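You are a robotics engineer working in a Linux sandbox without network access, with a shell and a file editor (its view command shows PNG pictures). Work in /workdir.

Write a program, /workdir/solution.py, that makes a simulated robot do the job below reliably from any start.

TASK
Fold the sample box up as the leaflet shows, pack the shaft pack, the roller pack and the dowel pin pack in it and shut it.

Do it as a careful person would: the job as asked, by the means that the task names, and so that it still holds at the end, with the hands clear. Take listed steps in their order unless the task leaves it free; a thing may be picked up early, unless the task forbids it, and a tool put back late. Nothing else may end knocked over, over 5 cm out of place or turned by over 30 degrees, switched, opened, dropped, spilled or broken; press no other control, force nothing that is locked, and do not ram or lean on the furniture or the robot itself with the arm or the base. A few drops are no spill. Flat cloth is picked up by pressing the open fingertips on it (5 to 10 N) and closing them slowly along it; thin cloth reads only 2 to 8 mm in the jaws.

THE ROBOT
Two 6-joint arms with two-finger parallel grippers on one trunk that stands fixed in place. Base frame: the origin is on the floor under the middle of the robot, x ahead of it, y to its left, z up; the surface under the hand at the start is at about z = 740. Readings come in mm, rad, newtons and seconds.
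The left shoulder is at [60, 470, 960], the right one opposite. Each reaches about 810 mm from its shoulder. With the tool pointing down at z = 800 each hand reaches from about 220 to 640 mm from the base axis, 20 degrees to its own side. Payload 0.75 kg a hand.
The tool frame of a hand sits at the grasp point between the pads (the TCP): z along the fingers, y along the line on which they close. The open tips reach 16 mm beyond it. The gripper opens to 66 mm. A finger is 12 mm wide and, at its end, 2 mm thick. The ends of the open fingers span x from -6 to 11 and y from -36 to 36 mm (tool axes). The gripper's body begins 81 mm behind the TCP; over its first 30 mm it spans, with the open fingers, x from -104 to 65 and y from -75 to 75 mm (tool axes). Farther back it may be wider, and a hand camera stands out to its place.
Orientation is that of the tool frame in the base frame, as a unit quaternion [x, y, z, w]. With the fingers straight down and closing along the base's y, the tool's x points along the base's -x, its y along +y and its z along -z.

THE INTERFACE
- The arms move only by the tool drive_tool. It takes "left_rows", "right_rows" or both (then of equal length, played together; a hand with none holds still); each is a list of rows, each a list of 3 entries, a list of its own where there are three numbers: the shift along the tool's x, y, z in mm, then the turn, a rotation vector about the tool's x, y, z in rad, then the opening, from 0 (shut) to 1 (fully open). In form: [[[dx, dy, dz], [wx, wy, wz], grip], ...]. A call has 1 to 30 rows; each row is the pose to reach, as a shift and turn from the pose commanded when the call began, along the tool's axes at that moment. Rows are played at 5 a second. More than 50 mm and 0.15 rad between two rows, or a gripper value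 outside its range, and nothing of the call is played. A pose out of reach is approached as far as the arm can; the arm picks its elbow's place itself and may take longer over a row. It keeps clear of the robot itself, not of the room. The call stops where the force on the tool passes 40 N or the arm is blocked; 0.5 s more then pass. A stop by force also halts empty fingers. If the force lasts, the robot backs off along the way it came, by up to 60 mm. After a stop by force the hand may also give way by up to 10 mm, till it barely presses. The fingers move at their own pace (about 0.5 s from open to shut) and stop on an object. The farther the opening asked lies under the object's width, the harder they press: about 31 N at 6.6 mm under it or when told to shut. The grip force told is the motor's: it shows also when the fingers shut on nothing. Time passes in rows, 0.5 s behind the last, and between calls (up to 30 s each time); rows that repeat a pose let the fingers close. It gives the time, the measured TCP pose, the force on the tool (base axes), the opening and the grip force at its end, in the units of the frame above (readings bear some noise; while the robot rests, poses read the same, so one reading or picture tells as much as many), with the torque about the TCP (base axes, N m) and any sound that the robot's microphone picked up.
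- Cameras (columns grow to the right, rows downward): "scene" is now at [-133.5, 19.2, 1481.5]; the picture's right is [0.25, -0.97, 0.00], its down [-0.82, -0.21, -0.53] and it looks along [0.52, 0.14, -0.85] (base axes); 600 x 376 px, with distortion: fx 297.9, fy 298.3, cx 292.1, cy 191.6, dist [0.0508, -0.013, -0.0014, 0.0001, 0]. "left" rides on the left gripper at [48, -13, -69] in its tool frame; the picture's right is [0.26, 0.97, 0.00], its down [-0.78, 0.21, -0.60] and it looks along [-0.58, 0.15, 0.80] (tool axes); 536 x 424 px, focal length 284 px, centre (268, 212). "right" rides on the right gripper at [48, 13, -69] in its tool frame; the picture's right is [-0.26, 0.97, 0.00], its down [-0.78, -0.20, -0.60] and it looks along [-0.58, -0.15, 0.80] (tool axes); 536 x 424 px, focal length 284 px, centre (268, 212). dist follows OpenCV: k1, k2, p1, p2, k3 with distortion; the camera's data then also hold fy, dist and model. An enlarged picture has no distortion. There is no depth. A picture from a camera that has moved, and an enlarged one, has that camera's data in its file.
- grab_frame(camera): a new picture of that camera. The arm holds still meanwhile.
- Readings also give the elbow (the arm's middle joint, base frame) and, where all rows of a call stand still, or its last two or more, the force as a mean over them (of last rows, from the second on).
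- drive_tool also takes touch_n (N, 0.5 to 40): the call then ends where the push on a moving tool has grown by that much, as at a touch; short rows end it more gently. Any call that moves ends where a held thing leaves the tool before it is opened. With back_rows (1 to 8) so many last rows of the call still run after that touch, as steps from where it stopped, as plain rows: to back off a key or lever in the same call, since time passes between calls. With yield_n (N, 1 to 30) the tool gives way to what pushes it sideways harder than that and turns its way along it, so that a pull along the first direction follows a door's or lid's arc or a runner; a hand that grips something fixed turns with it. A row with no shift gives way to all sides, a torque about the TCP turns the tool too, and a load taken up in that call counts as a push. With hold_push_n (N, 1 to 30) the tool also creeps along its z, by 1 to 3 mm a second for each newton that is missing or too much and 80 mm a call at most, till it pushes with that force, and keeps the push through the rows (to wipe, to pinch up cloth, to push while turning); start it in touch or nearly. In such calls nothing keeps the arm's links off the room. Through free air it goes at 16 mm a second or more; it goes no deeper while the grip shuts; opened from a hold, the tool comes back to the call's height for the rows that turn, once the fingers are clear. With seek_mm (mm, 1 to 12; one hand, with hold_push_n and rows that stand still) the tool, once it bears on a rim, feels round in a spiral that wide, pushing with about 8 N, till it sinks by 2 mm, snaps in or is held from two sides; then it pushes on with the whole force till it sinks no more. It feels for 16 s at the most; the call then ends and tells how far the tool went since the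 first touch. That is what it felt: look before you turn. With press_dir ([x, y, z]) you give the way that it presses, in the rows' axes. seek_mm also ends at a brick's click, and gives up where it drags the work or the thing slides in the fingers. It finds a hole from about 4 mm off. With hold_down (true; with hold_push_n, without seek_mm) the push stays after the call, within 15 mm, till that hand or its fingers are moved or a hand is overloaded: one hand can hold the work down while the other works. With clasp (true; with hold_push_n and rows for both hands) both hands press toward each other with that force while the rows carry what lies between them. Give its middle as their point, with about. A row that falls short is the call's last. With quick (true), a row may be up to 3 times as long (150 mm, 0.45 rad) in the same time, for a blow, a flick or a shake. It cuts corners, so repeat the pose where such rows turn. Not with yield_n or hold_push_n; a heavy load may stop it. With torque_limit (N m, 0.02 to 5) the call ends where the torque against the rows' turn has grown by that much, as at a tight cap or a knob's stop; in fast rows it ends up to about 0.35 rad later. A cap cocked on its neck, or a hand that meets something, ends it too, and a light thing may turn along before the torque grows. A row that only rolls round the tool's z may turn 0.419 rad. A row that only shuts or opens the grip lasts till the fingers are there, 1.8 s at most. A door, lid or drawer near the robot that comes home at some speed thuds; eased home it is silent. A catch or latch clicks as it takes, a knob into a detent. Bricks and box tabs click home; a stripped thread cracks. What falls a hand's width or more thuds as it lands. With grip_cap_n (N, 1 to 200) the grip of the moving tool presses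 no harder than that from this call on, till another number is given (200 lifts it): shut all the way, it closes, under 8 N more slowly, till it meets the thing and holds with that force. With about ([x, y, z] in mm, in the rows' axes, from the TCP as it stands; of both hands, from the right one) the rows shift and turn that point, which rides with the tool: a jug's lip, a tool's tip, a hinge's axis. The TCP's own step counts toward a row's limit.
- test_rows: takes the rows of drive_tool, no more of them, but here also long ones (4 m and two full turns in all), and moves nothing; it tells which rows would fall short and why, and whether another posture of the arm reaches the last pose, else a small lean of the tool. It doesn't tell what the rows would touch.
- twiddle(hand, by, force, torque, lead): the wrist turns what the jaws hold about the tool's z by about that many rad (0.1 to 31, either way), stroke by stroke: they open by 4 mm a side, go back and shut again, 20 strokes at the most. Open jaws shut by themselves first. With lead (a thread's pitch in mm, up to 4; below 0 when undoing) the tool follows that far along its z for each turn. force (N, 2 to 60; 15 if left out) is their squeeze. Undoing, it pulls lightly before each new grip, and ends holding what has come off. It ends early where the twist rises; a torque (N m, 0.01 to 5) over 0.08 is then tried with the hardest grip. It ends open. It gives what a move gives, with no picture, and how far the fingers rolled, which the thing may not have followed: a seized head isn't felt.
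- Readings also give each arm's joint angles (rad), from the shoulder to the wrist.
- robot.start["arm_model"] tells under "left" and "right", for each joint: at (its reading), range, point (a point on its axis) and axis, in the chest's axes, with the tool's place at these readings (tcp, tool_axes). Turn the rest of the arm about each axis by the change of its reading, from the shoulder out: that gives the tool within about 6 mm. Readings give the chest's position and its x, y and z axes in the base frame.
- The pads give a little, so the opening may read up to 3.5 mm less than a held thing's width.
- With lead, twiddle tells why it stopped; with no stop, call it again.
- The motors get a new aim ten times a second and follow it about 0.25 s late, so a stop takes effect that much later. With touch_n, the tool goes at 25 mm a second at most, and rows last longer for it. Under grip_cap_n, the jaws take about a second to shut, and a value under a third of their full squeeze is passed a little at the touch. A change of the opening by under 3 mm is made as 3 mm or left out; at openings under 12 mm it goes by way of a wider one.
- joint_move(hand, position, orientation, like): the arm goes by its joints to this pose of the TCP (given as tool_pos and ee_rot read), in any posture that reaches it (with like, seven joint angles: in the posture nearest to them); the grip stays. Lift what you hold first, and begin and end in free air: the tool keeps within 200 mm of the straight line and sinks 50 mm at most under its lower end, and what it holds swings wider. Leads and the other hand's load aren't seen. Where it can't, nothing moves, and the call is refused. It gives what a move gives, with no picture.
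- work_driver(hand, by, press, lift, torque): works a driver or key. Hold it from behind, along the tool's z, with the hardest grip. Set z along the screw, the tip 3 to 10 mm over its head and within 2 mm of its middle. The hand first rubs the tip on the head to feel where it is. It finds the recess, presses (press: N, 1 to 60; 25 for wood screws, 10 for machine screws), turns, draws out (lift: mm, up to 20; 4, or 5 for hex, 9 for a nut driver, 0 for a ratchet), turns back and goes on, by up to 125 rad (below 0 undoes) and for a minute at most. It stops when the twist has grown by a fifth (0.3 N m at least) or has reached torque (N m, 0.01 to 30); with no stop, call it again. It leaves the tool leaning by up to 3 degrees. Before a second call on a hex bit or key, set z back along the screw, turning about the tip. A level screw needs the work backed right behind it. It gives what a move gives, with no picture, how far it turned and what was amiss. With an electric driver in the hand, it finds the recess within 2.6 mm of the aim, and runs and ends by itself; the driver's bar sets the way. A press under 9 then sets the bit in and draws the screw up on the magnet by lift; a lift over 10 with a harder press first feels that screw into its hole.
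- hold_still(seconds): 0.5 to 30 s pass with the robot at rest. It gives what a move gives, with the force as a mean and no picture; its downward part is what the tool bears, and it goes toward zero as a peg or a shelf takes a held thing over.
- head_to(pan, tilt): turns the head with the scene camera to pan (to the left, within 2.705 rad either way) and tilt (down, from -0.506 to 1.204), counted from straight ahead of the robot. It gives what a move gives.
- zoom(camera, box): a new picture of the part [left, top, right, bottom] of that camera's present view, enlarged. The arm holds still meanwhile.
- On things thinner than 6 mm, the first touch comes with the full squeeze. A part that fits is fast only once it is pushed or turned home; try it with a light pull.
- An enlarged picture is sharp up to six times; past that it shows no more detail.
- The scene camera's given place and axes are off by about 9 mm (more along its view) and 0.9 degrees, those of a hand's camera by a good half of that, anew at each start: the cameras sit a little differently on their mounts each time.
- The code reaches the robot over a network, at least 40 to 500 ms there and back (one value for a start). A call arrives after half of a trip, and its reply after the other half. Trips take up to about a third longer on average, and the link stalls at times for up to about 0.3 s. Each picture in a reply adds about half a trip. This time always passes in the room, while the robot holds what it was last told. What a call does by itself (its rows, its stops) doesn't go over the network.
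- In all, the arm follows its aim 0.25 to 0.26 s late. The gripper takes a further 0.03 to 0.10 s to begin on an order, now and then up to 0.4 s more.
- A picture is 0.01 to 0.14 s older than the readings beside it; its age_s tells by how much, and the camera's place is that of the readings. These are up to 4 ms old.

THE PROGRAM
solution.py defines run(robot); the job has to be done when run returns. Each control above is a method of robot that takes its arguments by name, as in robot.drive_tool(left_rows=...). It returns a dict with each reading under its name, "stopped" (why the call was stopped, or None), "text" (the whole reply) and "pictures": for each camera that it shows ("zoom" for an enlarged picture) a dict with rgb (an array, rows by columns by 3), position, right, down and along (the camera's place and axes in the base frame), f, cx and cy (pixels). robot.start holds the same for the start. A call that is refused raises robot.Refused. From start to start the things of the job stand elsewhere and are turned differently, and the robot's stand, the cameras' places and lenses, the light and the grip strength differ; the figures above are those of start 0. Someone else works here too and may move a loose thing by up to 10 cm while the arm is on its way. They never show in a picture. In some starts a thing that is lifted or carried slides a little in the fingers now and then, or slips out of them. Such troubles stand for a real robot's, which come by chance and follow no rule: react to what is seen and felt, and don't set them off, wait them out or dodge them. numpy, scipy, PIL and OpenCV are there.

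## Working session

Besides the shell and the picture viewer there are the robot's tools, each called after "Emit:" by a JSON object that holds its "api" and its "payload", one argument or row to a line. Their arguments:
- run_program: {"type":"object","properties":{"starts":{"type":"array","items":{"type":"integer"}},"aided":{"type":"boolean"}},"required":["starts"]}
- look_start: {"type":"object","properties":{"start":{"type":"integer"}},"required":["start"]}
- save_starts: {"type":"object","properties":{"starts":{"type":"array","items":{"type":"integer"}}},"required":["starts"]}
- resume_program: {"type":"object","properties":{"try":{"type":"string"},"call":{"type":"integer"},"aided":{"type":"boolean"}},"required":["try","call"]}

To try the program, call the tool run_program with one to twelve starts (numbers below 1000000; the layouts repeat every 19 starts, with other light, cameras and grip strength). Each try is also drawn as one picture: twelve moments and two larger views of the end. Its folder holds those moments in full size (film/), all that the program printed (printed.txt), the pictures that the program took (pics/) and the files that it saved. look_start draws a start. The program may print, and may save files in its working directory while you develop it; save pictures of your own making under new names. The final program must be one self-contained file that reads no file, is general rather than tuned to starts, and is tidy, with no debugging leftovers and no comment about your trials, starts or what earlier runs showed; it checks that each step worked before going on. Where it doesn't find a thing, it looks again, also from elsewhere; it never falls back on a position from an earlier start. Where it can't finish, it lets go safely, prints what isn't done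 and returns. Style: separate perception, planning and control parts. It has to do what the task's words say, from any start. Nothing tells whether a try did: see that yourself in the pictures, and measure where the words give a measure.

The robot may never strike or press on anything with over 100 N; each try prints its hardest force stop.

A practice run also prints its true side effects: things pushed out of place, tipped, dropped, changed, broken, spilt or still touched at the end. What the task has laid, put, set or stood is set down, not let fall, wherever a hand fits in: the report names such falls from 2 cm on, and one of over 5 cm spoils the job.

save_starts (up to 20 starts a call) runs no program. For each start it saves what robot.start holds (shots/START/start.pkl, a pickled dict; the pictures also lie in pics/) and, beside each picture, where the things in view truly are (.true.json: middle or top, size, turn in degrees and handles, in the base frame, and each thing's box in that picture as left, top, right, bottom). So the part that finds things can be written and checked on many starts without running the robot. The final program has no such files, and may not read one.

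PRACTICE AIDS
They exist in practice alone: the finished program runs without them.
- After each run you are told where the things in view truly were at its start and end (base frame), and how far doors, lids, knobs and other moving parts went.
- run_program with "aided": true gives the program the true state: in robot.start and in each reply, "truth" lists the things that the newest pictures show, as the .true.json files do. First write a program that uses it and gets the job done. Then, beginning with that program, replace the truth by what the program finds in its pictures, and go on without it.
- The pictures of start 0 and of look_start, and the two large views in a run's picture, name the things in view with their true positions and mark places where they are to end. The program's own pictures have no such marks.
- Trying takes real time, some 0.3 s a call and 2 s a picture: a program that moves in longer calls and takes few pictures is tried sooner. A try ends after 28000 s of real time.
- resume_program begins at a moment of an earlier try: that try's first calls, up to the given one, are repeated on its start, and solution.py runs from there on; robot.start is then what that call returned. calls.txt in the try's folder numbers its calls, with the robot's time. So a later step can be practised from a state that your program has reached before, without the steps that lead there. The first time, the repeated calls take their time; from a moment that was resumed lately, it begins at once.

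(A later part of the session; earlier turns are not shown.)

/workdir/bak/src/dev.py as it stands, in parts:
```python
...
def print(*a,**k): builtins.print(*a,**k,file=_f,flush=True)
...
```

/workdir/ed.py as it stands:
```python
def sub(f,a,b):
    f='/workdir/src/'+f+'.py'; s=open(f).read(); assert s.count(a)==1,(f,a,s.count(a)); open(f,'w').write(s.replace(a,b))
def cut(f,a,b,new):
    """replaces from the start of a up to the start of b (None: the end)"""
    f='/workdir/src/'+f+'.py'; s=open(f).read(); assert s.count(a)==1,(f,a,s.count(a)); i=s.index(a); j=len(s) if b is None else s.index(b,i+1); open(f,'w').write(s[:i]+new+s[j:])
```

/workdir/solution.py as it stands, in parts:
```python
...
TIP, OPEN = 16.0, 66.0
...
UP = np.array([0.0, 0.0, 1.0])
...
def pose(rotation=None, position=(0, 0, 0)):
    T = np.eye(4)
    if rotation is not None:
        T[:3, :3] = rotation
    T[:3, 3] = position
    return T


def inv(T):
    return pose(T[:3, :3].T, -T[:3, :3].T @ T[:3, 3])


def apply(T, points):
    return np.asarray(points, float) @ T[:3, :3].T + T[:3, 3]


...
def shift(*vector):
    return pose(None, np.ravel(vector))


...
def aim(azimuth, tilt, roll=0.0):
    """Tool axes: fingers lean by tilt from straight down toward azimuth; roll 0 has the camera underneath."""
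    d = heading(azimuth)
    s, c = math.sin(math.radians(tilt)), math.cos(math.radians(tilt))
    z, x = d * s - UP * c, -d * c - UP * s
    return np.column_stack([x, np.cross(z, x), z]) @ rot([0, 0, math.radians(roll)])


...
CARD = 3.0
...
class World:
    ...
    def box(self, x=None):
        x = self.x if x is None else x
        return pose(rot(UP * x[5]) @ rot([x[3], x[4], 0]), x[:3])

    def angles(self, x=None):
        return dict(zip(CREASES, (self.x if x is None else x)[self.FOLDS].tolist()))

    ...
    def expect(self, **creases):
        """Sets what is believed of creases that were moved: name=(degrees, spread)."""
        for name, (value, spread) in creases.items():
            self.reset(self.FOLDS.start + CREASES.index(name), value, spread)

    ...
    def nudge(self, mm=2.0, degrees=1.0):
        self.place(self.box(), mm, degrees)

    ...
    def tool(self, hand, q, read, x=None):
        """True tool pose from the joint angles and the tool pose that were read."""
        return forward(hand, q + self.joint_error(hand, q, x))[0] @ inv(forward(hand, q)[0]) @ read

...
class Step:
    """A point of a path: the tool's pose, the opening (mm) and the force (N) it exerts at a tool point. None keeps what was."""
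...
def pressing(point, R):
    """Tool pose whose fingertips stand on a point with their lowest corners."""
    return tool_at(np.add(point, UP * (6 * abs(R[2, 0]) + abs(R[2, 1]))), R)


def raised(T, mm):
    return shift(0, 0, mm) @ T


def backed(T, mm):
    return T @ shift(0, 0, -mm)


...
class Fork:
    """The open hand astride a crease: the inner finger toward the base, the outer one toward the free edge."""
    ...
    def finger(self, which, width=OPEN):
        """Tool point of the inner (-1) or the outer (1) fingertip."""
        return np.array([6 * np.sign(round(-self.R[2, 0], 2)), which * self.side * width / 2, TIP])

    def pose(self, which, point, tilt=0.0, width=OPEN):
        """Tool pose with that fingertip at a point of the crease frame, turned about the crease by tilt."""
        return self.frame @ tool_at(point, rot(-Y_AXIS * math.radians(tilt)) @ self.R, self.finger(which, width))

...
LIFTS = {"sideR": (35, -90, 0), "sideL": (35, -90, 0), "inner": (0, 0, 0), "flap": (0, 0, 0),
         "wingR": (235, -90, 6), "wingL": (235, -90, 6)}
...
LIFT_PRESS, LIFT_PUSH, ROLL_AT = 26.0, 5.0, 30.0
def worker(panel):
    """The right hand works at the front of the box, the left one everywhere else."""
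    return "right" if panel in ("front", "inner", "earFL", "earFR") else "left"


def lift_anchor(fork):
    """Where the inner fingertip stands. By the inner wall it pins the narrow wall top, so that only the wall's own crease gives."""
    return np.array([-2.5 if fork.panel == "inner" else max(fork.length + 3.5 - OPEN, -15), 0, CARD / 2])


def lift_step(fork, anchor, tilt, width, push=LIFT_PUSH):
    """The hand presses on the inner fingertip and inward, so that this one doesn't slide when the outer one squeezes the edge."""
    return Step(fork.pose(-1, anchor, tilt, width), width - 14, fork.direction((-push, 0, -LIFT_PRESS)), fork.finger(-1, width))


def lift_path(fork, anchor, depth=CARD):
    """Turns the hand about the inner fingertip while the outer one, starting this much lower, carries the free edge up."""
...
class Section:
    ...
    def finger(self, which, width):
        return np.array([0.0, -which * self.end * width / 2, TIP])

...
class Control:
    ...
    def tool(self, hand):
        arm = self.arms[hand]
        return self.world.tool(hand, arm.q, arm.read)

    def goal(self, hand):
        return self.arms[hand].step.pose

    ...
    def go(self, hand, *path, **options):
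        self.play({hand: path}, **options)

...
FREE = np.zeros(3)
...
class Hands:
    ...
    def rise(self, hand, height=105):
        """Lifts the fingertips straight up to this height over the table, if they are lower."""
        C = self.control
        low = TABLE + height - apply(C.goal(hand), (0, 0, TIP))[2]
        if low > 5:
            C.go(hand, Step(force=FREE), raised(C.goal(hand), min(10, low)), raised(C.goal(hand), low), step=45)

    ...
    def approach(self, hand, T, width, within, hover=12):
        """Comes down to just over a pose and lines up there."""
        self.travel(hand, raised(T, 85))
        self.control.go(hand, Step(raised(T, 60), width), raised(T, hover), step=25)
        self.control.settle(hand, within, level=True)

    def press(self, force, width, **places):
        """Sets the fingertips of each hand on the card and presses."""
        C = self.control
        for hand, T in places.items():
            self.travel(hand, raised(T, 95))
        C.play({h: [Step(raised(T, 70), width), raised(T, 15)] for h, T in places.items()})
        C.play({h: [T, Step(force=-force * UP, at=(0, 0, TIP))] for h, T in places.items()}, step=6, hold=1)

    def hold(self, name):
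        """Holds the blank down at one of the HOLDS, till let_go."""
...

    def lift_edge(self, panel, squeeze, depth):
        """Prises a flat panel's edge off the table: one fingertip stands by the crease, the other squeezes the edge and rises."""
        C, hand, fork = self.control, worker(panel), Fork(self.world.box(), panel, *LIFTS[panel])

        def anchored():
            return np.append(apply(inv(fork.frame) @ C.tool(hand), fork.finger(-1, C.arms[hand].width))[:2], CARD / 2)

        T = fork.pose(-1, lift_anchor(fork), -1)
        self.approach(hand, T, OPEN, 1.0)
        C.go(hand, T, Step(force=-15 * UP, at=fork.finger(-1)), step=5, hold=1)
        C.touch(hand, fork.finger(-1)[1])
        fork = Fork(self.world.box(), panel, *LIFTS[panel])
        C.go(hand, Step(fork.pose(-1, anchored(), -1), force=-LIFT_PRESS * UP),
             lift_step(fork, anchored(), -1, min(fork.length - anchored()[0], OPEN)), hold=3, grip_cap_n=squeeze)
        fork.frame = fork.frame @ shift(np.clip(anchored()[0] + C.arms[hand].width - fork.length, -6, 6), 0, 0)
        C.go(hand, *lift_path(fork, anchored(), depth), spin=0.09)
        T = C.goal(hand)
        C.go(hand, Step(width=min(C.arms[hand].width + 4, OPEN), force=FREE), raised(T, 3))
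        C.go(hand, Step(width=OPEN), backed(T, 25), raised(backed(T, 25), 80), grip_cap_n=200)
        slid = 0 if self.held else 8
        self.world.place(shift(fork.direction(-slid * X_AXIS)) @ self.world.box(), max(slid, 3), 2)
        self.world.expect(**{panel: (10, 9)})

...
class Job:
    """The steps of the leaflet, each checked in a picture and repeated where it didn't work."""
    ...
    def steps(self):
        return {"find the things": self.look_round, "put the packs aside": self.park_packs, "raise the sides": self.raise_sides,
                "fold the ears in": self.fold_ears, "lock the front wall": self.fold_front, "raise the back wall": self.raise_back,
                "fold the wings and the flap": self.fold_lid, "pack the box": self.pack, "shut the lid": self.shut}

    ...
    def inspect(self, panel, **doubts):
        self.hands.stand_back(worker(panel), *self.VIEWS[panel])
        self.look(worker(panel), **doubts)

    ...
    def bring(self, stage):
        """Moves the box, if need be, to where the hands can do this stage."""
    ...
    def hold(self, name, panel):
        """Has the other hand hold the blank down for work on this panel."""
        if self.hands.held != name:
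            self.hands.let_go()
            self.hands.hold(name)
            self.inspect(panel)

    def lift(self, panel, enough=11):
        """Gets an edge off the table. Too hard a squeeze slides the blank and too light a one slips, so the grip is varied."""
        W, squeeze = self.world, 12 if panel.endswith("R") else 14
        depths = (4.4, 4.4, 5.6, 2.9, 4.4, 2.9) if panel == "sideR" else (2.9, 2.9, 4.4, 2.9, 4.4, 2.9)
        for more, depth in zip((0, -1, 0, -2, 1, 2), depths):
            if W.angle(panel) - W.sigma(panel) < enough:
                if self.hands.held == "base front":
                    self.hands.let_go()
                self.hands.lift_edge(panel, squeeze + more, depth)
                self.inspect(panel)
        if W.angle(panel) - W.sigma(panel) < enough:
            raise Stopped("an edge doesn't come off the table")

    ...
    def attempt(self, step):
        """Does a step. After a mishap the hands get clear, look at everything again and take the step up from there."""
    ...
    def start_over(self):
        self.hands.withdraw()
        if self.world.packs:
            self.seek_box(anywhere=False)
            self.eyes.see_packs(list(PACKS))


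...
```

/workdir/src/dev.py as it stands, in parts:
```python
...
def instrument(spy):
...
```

```bash
cd /workdir && cat > wing.py <<'EOF'
import glob,re,sys,collections
S=collections.defaultdict(list)
for f in sorted(sum([glob.glob(f'/workdir/runs/{a}*/log.txt') for a in sys.argv[2:]],[])):
    t=open(f).read(); row=[]; 
    for m in re.finditer(r'> lift_edge (\w+) (\d+) ?([\d.]*) ?(\d*) #.*?\n  #\d+ t=.*?\n',t,re.S):
        if m[1]!=sys.argv[1] or 'EXTRA' in m[0]: continue
        L=[re.search(r'tip=\[(.*?)\] d=\[(.*?)\] f=\[(.*?)\] w=(\S+) F=(\d+) g=(\S+)',l) for l in m[0].splitlines() if 'lift_edge:' in l]
        a=re.search(m[1]+r'=(-?\d+)\S*?(?:/(-?\d+))?\s',m[0].splitlines()[-1]+' '); r=int(a[2] or a[1]) if a else 0
        s=L[-4]; u=abs(float(s[1].split()[0])); w=float(s[4]); fx=float(s[3].split()[0])
        row.append(f"c{m[2]}d{m[3]}p{m[4]}:g{float(s[6]):.0f},A{u-w/2:.0f},B{u+w/2:.0f},f{fx:.0f}={r}")
        S[m[2],m[3],m[4]].append(int(r>=5))
        if r>=5: break
    if len(row)>1: print(f[14:-8].replace('_start','/'),*row)
for k in sorted(S): print(k,sum(S[k]),'/',len(S[k]))
EOF
python3 wing.py wingR 062 063 064 065 069 072; python3 wing.py wingL 062 063 064 065 069 072; grep -n '"wingR"\|wing' src/model.py | cut -c1-200
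```

```text
062/43 c12d2.9p:g10,A77,B136,f-6=0 c11d2.9p:g10,A77,B136,f-8=20
063/39 c12d2.9p:g11,A78,B136,f-8=-1 c11d2.9p:g10,A79,B135,f-8=20
063/43 c12d2.9p:g10,A77,B136,f-6=2 c11d2.9p:g10,A78,B136,f-8=22
064/43 c12d2.9p:g10,A76,B135,f-7=1 c11d2.9p:g9,A77,B136,f-8=22
065/43 c12d2.9p:g10,A76,B136,f-6=-2 c11d2.9p:g10,A76,B136,f-7=-1 c12d4.4p:g10,A77,B136,f-8=20
069/39 c12d2.9p8:g10,A80,B136,f-11=0 c11d2.9p8:g11,A80,B135,f-12=0 c12d4.4p9:g10,A78,B135,f-9=0 c10d2.9p5:g8,A78,B136,f-8=22
069/47 c12d2.9p8:g10,A77,B135,f-12=-1 c11d2.9p8:g9,A78,B136,f-9=5
069/55 c12d2.9p8:g10,A78,B136,f-12=-2 c11d2.9p8:g11,A79,B136,f-10=16
069/62 c12d2.9p8:g11,A77,B136,f-10=0 c11d2.9p8:g9,A77,B136,f-7=0 c12d4.4p9:g12,A76,B135,f-8=22
072/100 c12d2.9p:g12,A76,B135,f-7=-2 c11d2.9p:g10,A76,B135,f-6=-2 c12d4.4p:g11,A77,B135,f-6=20
072/78 c12d2.9p:g10,A76,B136,f-11=-1 c11d2.9p:g9,A78,B136,f-9=-1 c12d4.4p:g10,A76,B136,f-10=0 c10d2.9p:g9,A79,B136,f-9=20
('10', '2.9', '') 1 / 1
('10', '2.9', '5') 1 / 1
('11', '2.9', '') 4 / 7
('11', '2.9', '8') 2 / 4
('12', '2.9', '') 25 / 32
('12', '2.9', '8') 4 / 8
('12', '4.4', '') 2 / 3
('12', '4.4', '9') 1 / 2
062/43 c14d2.9p:g12,A78,B137,f2=0 c13d2.9p:g12,A77,B138,f3=20
062/50 c14d2.9p:g12,A77,B138,f5=0 c13d2.9p:g12,A79,B137,f4=0 c14d4.4p:g12,A78,B137,f4=0 c12d2.9p:g10,A80,B137,f3=17
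063/43 c14d2.9p:g13,A78,B137,f4=0 c13d2.9p:g12,A78,B138,f4=19
065/50 c14d2.9p:g12,A78,B138,f4=0 c13d2.9p:g11,A79,B137,f3=18
069/50 c14d2.9p7:g13,A79,B137,f5=0 c13d2.9p8:g12,A80,B137,f6=18
072/100 c14d2.9p:g13,A78,B137,f4=0 c13d2.9p:g12,A78,B137,f3=19
('12', '2.9', '') 1 / 1
('13', '2.9', '') 4 / 5
('13', '2.9', '8') 1 / 1
('14', '2.9', '') 25 / 30
('14', '2.9', '7') 6 / 7
('14', '4.4', '') 0 / 1
40:    wing = [(92.3, 141.7), (100.7, 143), (109, 148.2), (119.2, 158.6), (137, 190.5), (137, 263.6), (92.3, 280.8)]
45:        panels["wing" + tag] = Panel("lid", (92.3, 0), (0, -1), wing, "cccccc.", (s, 1))
```

```bash
cd /workdir && cat > exp_wing.py <<'EOF'
def trial(J,panel,squeeze,depth,push,back):
    global LIFT_PUSH
    H=J.hands; LIFT_PUSH=push
    C, hand, fork = H.control, worker(panel), Fork(H.world.box(), panel, *LIFTS[panel])
    def anchored(): return np.append(apply(inv(fork.frame) @ C.tool(hand), fork.finger(-1, C.arms[hand].width))[:2], CARD / 2)
    T = fork.pose(-1, np.array([-back,0,1.5]), -1)
    H.approach(hand, T, OPEN, 1.0)
    C.go(hand, T, Step(force=-15 * UP, at=fork.finger(-1)), step=5, hold=1)
    C.go(hand, Step(fork.pose(-1, anchored(), -1), force=-LIFT_PRESS * UP), lift_step(fork, anchored(), -1, min(fork.length - anchored()[0], OPEN),push), hold=3, grip_cap_n=squeeze)
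    a=C.arms[hand]; w0,g0=a.width,a.squeeze
    fork.frame = fork.frame @ shift(np.clip(anchored()[0] + a.width - fork.length, -6, 6), 0, 0)
    C.go(hand, *lift_path(fork, anchored(), depth)[:4], spin=0.09)
    w1,g1=a.width,a.squeeze
    J.robot.grab_frame(camera='left'); ang=J.robot.angles().get(panel)
    T = C.goal(hand)
    C.go(hand, Step(width=min(a.width + 4, OPEN), force=FREE), raised(T, 3))
    C.go(hand, Step(width=OPEN), backed(T, 25), raised(backed(T, 25), 80), grip_cap_n=200)
    H.world.nudge(3,2); H.world.expect(**{panel:(0,3)}); J.inspect(panel); rest=J.robot.angles().get(panel)
    log('TRIAL',panel,squeeze,depth,push,back,w0,g0,w1,g1,ang,rest)
    if rest is not None and rest>0.7:
        H.press(14,2,left=H.world.box()@pressing((128*(1 if panel=='wingR' else -1),230,CARD),aim(-90,6))); H.rise('left'); C.go(hand,Step(width=OPEN))
    LIFT_PUSH=5.0
def run(robot):
    spy=Spy(robot); instrument(spy); J=Job(spy)
    try:
        for f in list(J.steps().values())[:6]: J.attempt(f)
        T=list(itertools.product((8,10,12,15),(2.9,4.4,6.0),(2,5),(15,8))); np.random.default_rng(int(abs(robot.start['left_tool_pos'][0])*10)).shuffle(T)
        for t in T:
            try:
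                J.bring('wingR'); J.hold('back wall','wingR'); trial(J,'wingR',*t)
            except Stopped as e: log('STOP',t); J.start_over()
    except Exception: log(traceback.format_exc())
EOF
./mk exp_wing.py
```

```text
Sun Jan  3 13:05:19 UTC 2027
```

Emit:
{"api": "run_program", "payload": {
  "starts": [78,43,39,100],
  "aided": true
}}

```text
start 78: the program ran to its end; ended at 2334 s after 1303 calls; force stops 2, the hardest at 47 N; side effects: samples back is still touched; picture: runs/073_start78/film.png
truly, at the start (base frame, mm): sample box middle [326.0, 174.0, 741.0], turned 10.0 degrees; shaft pack middle [363.0, -95.0, 752.0], turned -4.0 degrees; sample box inside top [326.0, 176.0, 743.0], turned 10.0 degrees; roller pack middle [493.0, -212.0, 754.0], turned 82.0 degrees; dowel pin pack middle [573.0, -51.0, 750.0], turned -159.0 degrees; sample box inner wall middle [354.0, 9.0, 741.0], turned to -0.0 degrees (shut 90.0, open 0.0); sample box wall top middle [349.0, 38.0, 741.0], turned to -0.0 degrees (shut 90.0, open 0.0); sample box back wall middle [308.0, 281.0, 741.0], turned to -0.0 degrees (shut 90.0, open 0.0); sample box front wall middle [344.0, 67.0, 741.0], turned to -0.0 degrees (shut 90.0, open 0.0); sample box right side middle [448.0, 194.0, 741.0], turned to 0.0 degrees (shut 90.0, open 0.0); sample box right back ear middle [430.0, 300.0, 741.0], turned to 0.0 degrees (shut 90.0, open 0.0); sample box left front ear middle [223.0, 47.0, 741.0], turned to -0.0 degrees (shut 90.0, open 0.0); sample box right front ear middle [465.0, 88.0, 741.0], turned to -0.0 degrees (shut 90.0, open 0.0); sample box left side middle [205.0, 154.0, 741.0], turned to 0.0 degrees (shut 90.0, open 0.0); sample box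 lid middle [291.0, 382.0, 741.0], turned to 0.0 degrees (shut 90.0, open 0.0); sample box right lid wing middle [402.0, 404.0, 741.0], turned to 0.0 degrees (shut 90.0, open 0.0)
truly, at the end (base frame, mm): sample box middle [392.0, -59.0, 773.0], turned 10.0 degrees; shaft pack middle [352.0, -276.0, 752.0], turned 0.0 degrees; sample box inside top [391.0, -57.0, 773.0], turned 10.0 degrees; roller pack middle [492.0, -280.0, 754.0], turned 0.0 degrees; dowel pin pack middle [535.0, -361.0, 750.0], turned 173.0 degrees; sample box back wall middle [375.0, 42.0, 741.0], turned to 22.5 degrees (shut 90.0, open 0.0); sample box left back ear middle [311.0, 14.0, 767.0], turned to 84.4 degrees (shut 90.0, open 0.0); sample box right back ear middle [445.0, 35.0, 767.0], turned to 86.4 degrees (shut 90.0, open 0.0); sample box lid middle [358.0, 143.0, 741.0], turned to -0.1 degrees (shut 90.0, open 0.0); sample box right lid wing middle [468.0, 165.0, 743.0], turned to 5.1 degrees (shut 90.0, open 0.0); sample box left side middle [294.0, -65.0, 797.0], turned to 89.0 degrees (shut 90.0, open 0.0); sample box right side middle [486.0, -33.0, 797.0], turned to 88.9 degrees (shut 90.0, open 0.0); sample box inner wall middle [401.0, -117.0, 827.0], turned to 96.0 degrees (shut 90.0, open 0.0); sample box wall top middle [400.0, -111.0, 852.0], turned to 83.1 degrees (shut 90.0, open 0.0); sample box front wall middle [403.0, -124.0, 828.0], turned to 89.5 degrees (shut 90.0, open 0.0); sample box left lid wing middle [246.0, 128.0, 742.0], turned to 0.1 degrees (shut 90.0, open 0.0)
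truly, parts that move: sample box inner wall turns from 90 (shut) to 0 (open) degrees: -0 at the start, -0 to 154.8 on the way, 96 at the end; sample box wall top turns from 90 (shut) to 0 (open) degrees: -0 at the start, -0.3 to 87.4 on the way, 83.1 at the end; sample box back wall turns from 90 (shut) to 0 (open) degrees: -0 at the start, -0 to 81.5 on the way, 22.5 at the end; sample box front wall turns from 90 (shut) to 0 (open) degrees: -0 at the start, -0.1 to 90.5 on the way, 89.5 at the end; sample box right side turns from 90 (shut) to 0 (open) degrees: 0 at the start, 0 to 160.2 on the way, 88.9 at the end; sample box right back ear turns from 90 (shut) to 0 (open) degrees: 0 at the start, -73.8 to 160.3 on the way, 86.4 at the end; sample box left front ear turns from 90 (shut) to 0 (open) degrees: -0 at the start, -77.8 to 162.4 on the way, 89.6 at the end; sample box right front ear turns from 90 (shut) to 0 (open) degrees: -0 at the start, -75.1 to 160.2 on the way, 89.6 at the end

start 43: the program ran to its end; ended at 1877 s after 1332 calls; force stops 4, the hardest at 45 N; side effects: samples back is still touched; picture: runs/073_start43/film.png
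truly, at the start (base frame, mm): sample box middle [344.0, 237.0, 741.0], turned 10.0 degrees; shaft pack middle [411.0, -79.0, 752.0], turned -54.0 degrees; sample box inside top [343.0, 239.0, 743.0], turned 10.0 degrees; roller pack middle [259.0, -85.0, 754.0], turned -133.0 degrees; dowel pin pack middle [251.0, -273.0, 750.0], turned -162.0 degrees; leaflet middle [606.0, 296.0, 873.0], turned -83.0 degrees; sample box right side middle [465.0, 258.0, 741.0], turned to 0.0 degrees (shut 90.0, open 0.0); sample box right back ear middle [447.0, 364.0, 741.0], turned to 0.0 degrees (shut 90.0, open 0.0); sample box back wall middle [325.0, 344.0, 741.0], turned to -0.0 degrees (shut 90.0, open 0.0); sample box right front ear middle [483.0, 152.0, 741.0], turned to -0.0 degrees (shut 90.0, open 0.0); sample box front wall middle [362.0, 130.0, 741.0], turned to -0.0 degrees (shut 90.0, open 0.0); sample box wall top middle [367.0, 101.0, 741.0], turned to -0.0 degrees (shut 90.0, open 0.0); sample box right lid wing middle [418.0, 467.0, 741.0], turned to 0.0 degrees (shut 90.0, open 0.0); sample box inner wall middle [372.0, 72.0, 741.0], turned to -0.0 degrees (shut 90.0, open 0.0); sample box lid middle [308.0, 445.0, 741.0], turned to 0.0 degrees (shut 90.0, open 0.0); sample box left side middle [222.0, 216.0, 741.0], turned to 0.0 degrees (shut 90.0, open 0.0)
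truly, at the end (base frame, mm): sample box middle [401.0, 3.0, 774.0], turned 27.0 degrees; shaft pack middle [524.0, -272.0, 752.0], turned 179.0 degrees; sample box inside top [400.0, 5.0, 774.0], turned 27.0 degrees; roller pack middle [377.0, -276.0, 754.0], turned -180.0 degrees; dowel pin pack middle [274.0, -283.0, 750.0], turned 180.0 degrees; sample box back wall middle [354.0, 94.0, 741.0], turned to 23.3 degrees (shut 90.0, open 0.0); sample box left back ear middle [302.0, 47.0, 767.0], turned to 86.1 degrees (shut 90.0, open 0.0); sample box right back ear middle [422.0, 110.0, 766.0], turned to 83.6 degrees (shut 90.0, open 0.0); sample box lid middle [307.0, 185.0, 741.0], turned to -0.1 degrees (shut 90.0, open 0.0); sample box right lid wing middle [405.0, 240.0, 743.0], turned to 4.9 degrees (shut 90.0, open 0.0); sample box left side middle [310.0, -32.0, 798.0], turned to 89.1 degrees (shut 90.0, open 0.0); sample box right side middle [482.0, 57.0, 798.0], turned to 89.0 degrees (shut 90.0, open 0.0); sample box inner wall middle [427.0, -48.0, 828.0], turned to 94.8 degrees (shut 90.0, open 0.0); sample box left lid wing middle [205.0, 137.0, 742.0], turned to 0.1 degrees (shut 90.0, open 0.0); sample box wall top middle [424.0, -42.0, 854.0], turned to 84.4 degrees (shut 90.0, open 0.0); sample box front wall middle [430.0, -54.0, 830.0], turned to 89.5 degrees (shut 90.0, open 0.0)
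truly, parts that move: sample box right side turns from 90 (shut) to 0 (open) degrees: 0 at the start, 0 to 160.4 on the way, 89 at the end; sample box right back ear turns from 90 (shut) to 0 (open) degrees: 0 at the start, -72.3 to 161.8 on the way, 83.6 at the end; sample box back wall turns from 90 (shut) to 0 (open) degrees: -0 at the start, -0.9 to 81.5 on the way, 23.3 at the end; sample box right front ear turns from 90 (shut) to 0 (open) degrees: -0 at the start, -76 to 159.2 on the way, 89.6 at the end; sample box front wall turns from 90 (shut) to 0 (open) degrees: -0 at the start, -0.1 to 90.5 on the way, 89.5 at the end; sample box wall top turns from 90 (shut) to 0 (open) degrees: -0 at the start, -0.3 to 89.3 on the way, 84.4 at the end; sample box right lid wing turns from 90 (shut) to 0 (open) degrees: 0 at the start, 0 to 23.9 on the way, 4.9 at the end; sample box inner wall turns from 90 (shut) to 0 (open) degrees: -0 at the start, -0 to 154.8 on the way, 94.8 at the end

start 39: the program ran to its end; ended at 2108 s after 1324 calls; force stops 2, the hardest at 40 N; side effects: samples back is still touched; picture: runs/073_start39/film.png
truly, at the start (base frame, mm): sample box middle [453.0, 269.0, 741.0], turned 35.0 degrees; shaft pack middle [418.0, 27.0, 752.0], turned -8.0 degrees; sample box inside top [452.0, 271.0, 743.0], turned 35.0 degrees; roller pack middle [251.0, -64.0, 754.0], turned -20.0 degrees; dowel pin pack middle [434.0, -85.0, 750.0], turned -27.0 degrees; sample box back wall middle [391.0, 358.0, 741.0], turned to 0.0 degrees (shut 90.0, open 0.0); sample box left back ear middle [291.0, 287.0, 741.0], turned to 0.0 degrees (shut 90.0, open 0.0); sample box lid middle [332.0, 442.0, 741.0], turned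 to -0.0 degrees (shut 90.0, open 0.0); sample box left side middle [352.0, 199.0, 741.0], turned to -0.0 degrees (shut 90.0, open 0.0); sample box right back ear middle [492.0, 428.0, 741.0], turned to 0.0 degrees (shut 90.0, open 0.0); sample box left lid wing middle [238.0, 380.0, 741.0], turned to 0.0 degrees (shut 90.0, open 0.0); sample box right side middle [554.0, 340.0, 741.0], turned to 0.0 degrees (shut 90.0, open 0.0); sample box right lid wing middle [422.0, 510.0, 741.0], turned to 0.0 degrees (shut 90.0, open 0.0); sample box front wall middle [516.0, 181.0, 742.0], turned to -0.0 degrees (shut 90.0, open 0.0); sample box left front ear middle [414.0, 111.0, 742.0], turned to -0.0 degrees (shut 90.0, open 0.0); sample box wall top middle [533.0, 156.0, 741.0], turned to 0.0 degrees (shut 90.0, open 0.0)
truly, at the end (base frame, mm): sample box middle [419.0, -65.0, 772.0], turned 15.0 degrees; shaft pack middle [543.0, -274.0, 752.0], turned 0.0 degrees; sample box inside top [419.0, -63.0, 772.0], turned 15.0 degrees; roller pack middle [285.0, -276.0, 754.0], turned -1.0 degrees; dowel pin pack middle [404.0, -283.0, 750.0], turned 0.0 degrees; sample box back wall middle [393.0, 34.0, 741.0], turned to 21.8 degrees (shut 90.0, open 0.0); sample box left back ear middle [332.0, -3.0, 768.0], turned to 90.3 degrees (shut 90.0, open 0.0); sample box right back ear middle [463.0, 35.0, 767.0], turned to 83.7 degrees (shut 90.0, open 0.0); sample box lid middle [366.0, 133.0, 741.0], turned to -0.1 degrees (shut 90.0, open 0.0); sample box right lid wing middle [474.0, 166.0, 743.0], turned to 5.1 degrees (shut 90.0, open 0.0); sample box left side middle [323.0, -81.0, 796.0], turned to 88.9 degrees (shut 90.0, open 0.0); sample box right side middle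 [510.0, -30.0, 796.0], turned to 88.9 degrees (shut 90.0, open 0.0); sample box inner wall middle [435.0, -122.0, 825.0], turned to 94.7 degrees (shut 90.0, open 0.0); sample box wall top middle [433.0, -117.0, 850.0], turned to 84.5 degrees (shut 90.0, open 0.0); sample box front wall middle [436.0, -129.0, 827.0], turned to 89.5 degrees (shut 90.0, open 0.0); sample box left lid wing middle [256.0, 107.0, 742.0], turned to 0.1 degrees (shut 90.0, open 0.0)
truly, parts that move: sample box back wall turns from 90 (shut) to 0 (open) degrees: 0 at the start, -0.1 to 81.3 on the way, 21.8 at the end; sample box left back ear turns from 90 (shut) to 0 (open) degrees: 0 at the start, -48.5 to 162 on the way, 90.3 at the end; sample box lid turns from 90 (shut) to 0 (open) degrees: -0 at the start, -1.9 to 11.6 on the way, -0.1 at the end; sample box left side turns from 90 (shut) to 0 (open) degrees: -0 at the start, -0.1 to 153.7 on the way, 88.9 at the end; sample box right back ear turns from 90 (shut) to 0 (open) degrees: 0 at the start, -71.9 to 159.7 on the way, 83.7 at the end; sample box left lid wing turns from 90 (shut) to 0 (open) degrees: 0 at the start, 0 to 0.1 on the way, 0.1 at the end; sample box right side turns from 90 (shut) to 0 (open) degrees: 0 at the start, 0 to 159.9 on the way, 88.9 at the end; sample box right lid wing turns from 90 (shut) to 0 (open) degrees: 0 at the start, 0 to 24 on the way, 5.1 at the end

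start 100: the program ran to its end; ended at 1848 s after 1359 calls; force stops 4, the hardest at 43 N; side effects: samples back is still touched; picture: runs/073_start100/film.png
truly, at the start (base frame, mm): sample box middle [344.0, 237.0, 741.0], turned 10.0 degrees; shaft pack middle [411.0, -79.0, 752.0], turned -54.0 degrees; sample box inside top [343.0, 239.0, 743.0], turned 10.0 degrees; roller pack middle [259.0, -85.0, 754.0], turned -133.0 degrees; dowel pin pack middle [251.0, -273.0, 750.0], turned -162.0 degrees; sample box inner wall middle [372.0, 72.0, 741.0], turned to -0.0 degrees (shut 90.0, open 0.0); sample box left front ear middle [240.0, 110.0, 741.0], turned to -0.0 degrees (shut 90.0, open 0.0); sample box wall top middle [367.0, 101.0, 741.0], turned to -0.0 degrees (shut 90.0, open 0.0); sample box front wall middle [362.0, 130.0, 741.0], turned to -0.0 degrees (shut 90.0, open 0.0); sample box right front ear middle [483.0, 152.0, 741.0], turned to -0.0 degrees (shut 90.0, open 0.0); sample box right side middle [465.0, 258.0, 741.0], turned to 0.0 degrees (shut 90.0, open 0.0); sample box left side middle [222.0, 216.0, 741.0], turned to 0.0 degrees (shut 90.0, open 0.0); leaflet middle [606.0, 296.0, 873.0], turned -83.0 degrees; sample box back wall middle [325.0, 344.0, 741.0], turned to -0.0 degrees (shut 90.0, open 0.0); sample box right back ear middle [447.0, 364.0, 741.0], turned to 0.0 degrees (shut 90.0, open 0.0); sample box left back ear middle [204.0, 322.0, 741.0], turned to 0.0 degrees (shut 90.0, open 0.0)
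truly, at the end (base frame, mm): sample box middle [396.0, 4.0, 772.0], turned 25.0 degrees; shaft pack middle [522.0, -271.0, 752.0], turned -180.0 degrees; sample box inside top [395.0, 6.0, 773.0], turned 25.0 degrees; roller pack middle [376.0, -274.0, 754.0], turned -179.0 degrees; dowel pin pack middle [272.0, -282.0, 750.0], turned -179.0 degrees; sample box back wall middle [353.0, 97.0, 741.0], turned to 22.0 degrees (shut 90.0, open 0.0); sample box left back ear middle [299.0, 54.0, 767.0], turned to 83.6 degrees (shut 90.0, open 0.0); sample box right back ear middle [422.0, 109.0, 767.0], turned to 85.7 degrees (shut 90.0, open 0.0); sample box lid middle [310.0, 191.0, 741.0], turned to -0.0 degrees (shut 90.0, open 0.0); sample box right lid wing middle [411.0, 241.0, 743.0], turned to 5.0 degrees (shut 90.0, open 0.0); sample box left side middle [304.0, -27.0, 797.0], turned to 89.1 degrees (shut 90.0, open 0.0); sample box right side middle [480.0, 54.0, 797.0], turned to 89.2 degrees (shut 90.0, open 0.0); sample box inner wall middle [421.0, -50.0, 825.0], turned to 93.4 degrees (shut 90.0, open 0.0); sample box left lid wing middle [207.0, 147.0, 742.0], turned to 0.9 degrees (shut 90.0, open 0.0); sample box wall top middle [418.0, -44.0, 851.0], turned to 85.8 degrees (shut 90.0, open 0.0); sample box front wall middle [423.0, -56.0, 827.0], turned to 89.5 degrees (shut 90.0, open 0.0)
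truly, parts that move: sample box inner wall turns from 90 (shut) to 0 (open) degrees: -0 at the start, -0 to 154.9 on the way, 93.4 at the end; sample box left front ear turns from 90 (shut) to 0 (open) degrees: -0 at the start, -77.2 to 160 on the way, 89.6 at the end; sample box wall top turns from 90 (shut) to 0 (open) degrees: -0 at the start, -0.3 to 89 on the way, 85.8 at the end; sample box front wall turns from 90 (shut) to 0 (open) degrees: -0 at the start, -0.1 to 90.5 on the way, 89.5 at the end; sample box right front ear turns from 90 (shut) to 0 (open) degrees: -0 at the start, -74.6 to 161.5 on the way, 89.6 at the end; sample box right side turns from 90 (shut) to 0 (open) degrees: 0 at the start, 0 to 159.8 on the way, 89.2 at the end; sample box left side turns from 90 (shut) to 0 (open) degrees: 0 at the start, 0 to 160.9 on the way, 89.1 at the end; sample box back wall turns from 90 (shut) to 0 (open) degrees: -0 at the start, -1.4 to 81.5 on the way, 22 at the end
```

```bash
cd /workdir && cp bak/final_070.py solution.py; python3 - <<'EOF'
import glob,numpy as np
A=[]
for f in sorted(glob.glob('/workdir/runs/073*/log.txt')):
    R=[[float(x) if x!='None' else np.nan for x in l.split()[2:]] for l in open(f) if l.startswith('TRIAL')]
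    R=np.array(R); A.append(R)
    print(f[-16:-8],len(R),''.join('.' if g>2.5 else 'x' for g in R[:,7]),'first:',[tuple(r[:4].tolist()) for r in R[:2]])
    print('   failed',[tuple(r[:4].tolist()) for r in R if r[7]<=2.5][:10])
A=np.vstack(A); ok=A[:,7]>2.5
for k,n in enumerate(('squeeze','depth','push','back')): print(n,{float(v):f'{ok[A[:,k]==v].sum()}/{(A[:,k]==v).sum()}' for v in np.unique(A[:,k])})
EOF
```

```text
start100 48 .x.............................................. first: [(10.0, 4.4, 5.0, 8.0), (12.0, 6.0, 2.0, 15.0)]
   failed [(12.0, 6.0, 2.0, 15.0)]
_start39 48 x............................................... first: [(10.0, 6.0, 2.0, 15.0), (8.0, 4.4, 2.0, 15.0)]
   failed [(10.0, 6.0, 2.0, 15.0)]
_start43 48 ................................................ first: [(8.0, 2.9, 5.0, 15.0), (12.0, 4.4, 2.0, 8.0)]
   failed []
_start78 48 x............................................... first: [(15.0, 6.0, 2.0, 15.0), (15.0, 2.9, 5.0, 8.0)]
   failed [(15.0, 6.0, 2.0, 15.0)]
squeeze {8.0: '48/48', 10.0: '47/48', 12.0: '47/48', 15.0: '47/48'}
depth {2.9: '64/64', 4.4: '64/64', 6.0: '61/64'}
push {2.0: '93/96', 5.0: '96/96'}
back {8.0: '96/96', 15.0: '93/96'}
```

```bash
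cd /workdir && cat > e1.py <<'EOF'
from ed import *
sub('plan','def lift_anchor(fork):','def lift_anchor(fork, behind=15):')
sub('plan','max(fork.length + 3.5 - OPEN, -15)','max(fork.length + 3.5 - OPEN, -behind)')
sub('hands','def lift_edge(self, panel, squeeze, depth):','def lift_edge(self, panel, squeeze, depth, behind):')
sub('hands','T = fork.pose(-1, lift_anchor(fork), -1)','T = fork.pose(-1, lift_anchor(fork, behind), -1)')
sub('job','for more, depth in zip((0, -1, 0, -2, 1, 2), depths):','for more, depth, behind in zip((0, -1, 0, -2, -4, 2), depths, (15, 8, 8, 15, 15, 8)):')
sub('job','squeeze + more, depth)','squeeze + more, depth, behind)')
sub('job','Too hard a squeeze slides the blank and too light a one slips, so the grip is varied.','Where it slips off the fingertip, the grip is varied.')
EOF
PYTHONPATH=. python3 e1.py && ./final && cp solution.py bak/final_074.py && diff bak/final_070.py solution.py | grep -c '^>'
```

```text
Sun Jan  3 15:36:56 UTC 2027
used once: []
2398 lines, longest 140
7
```

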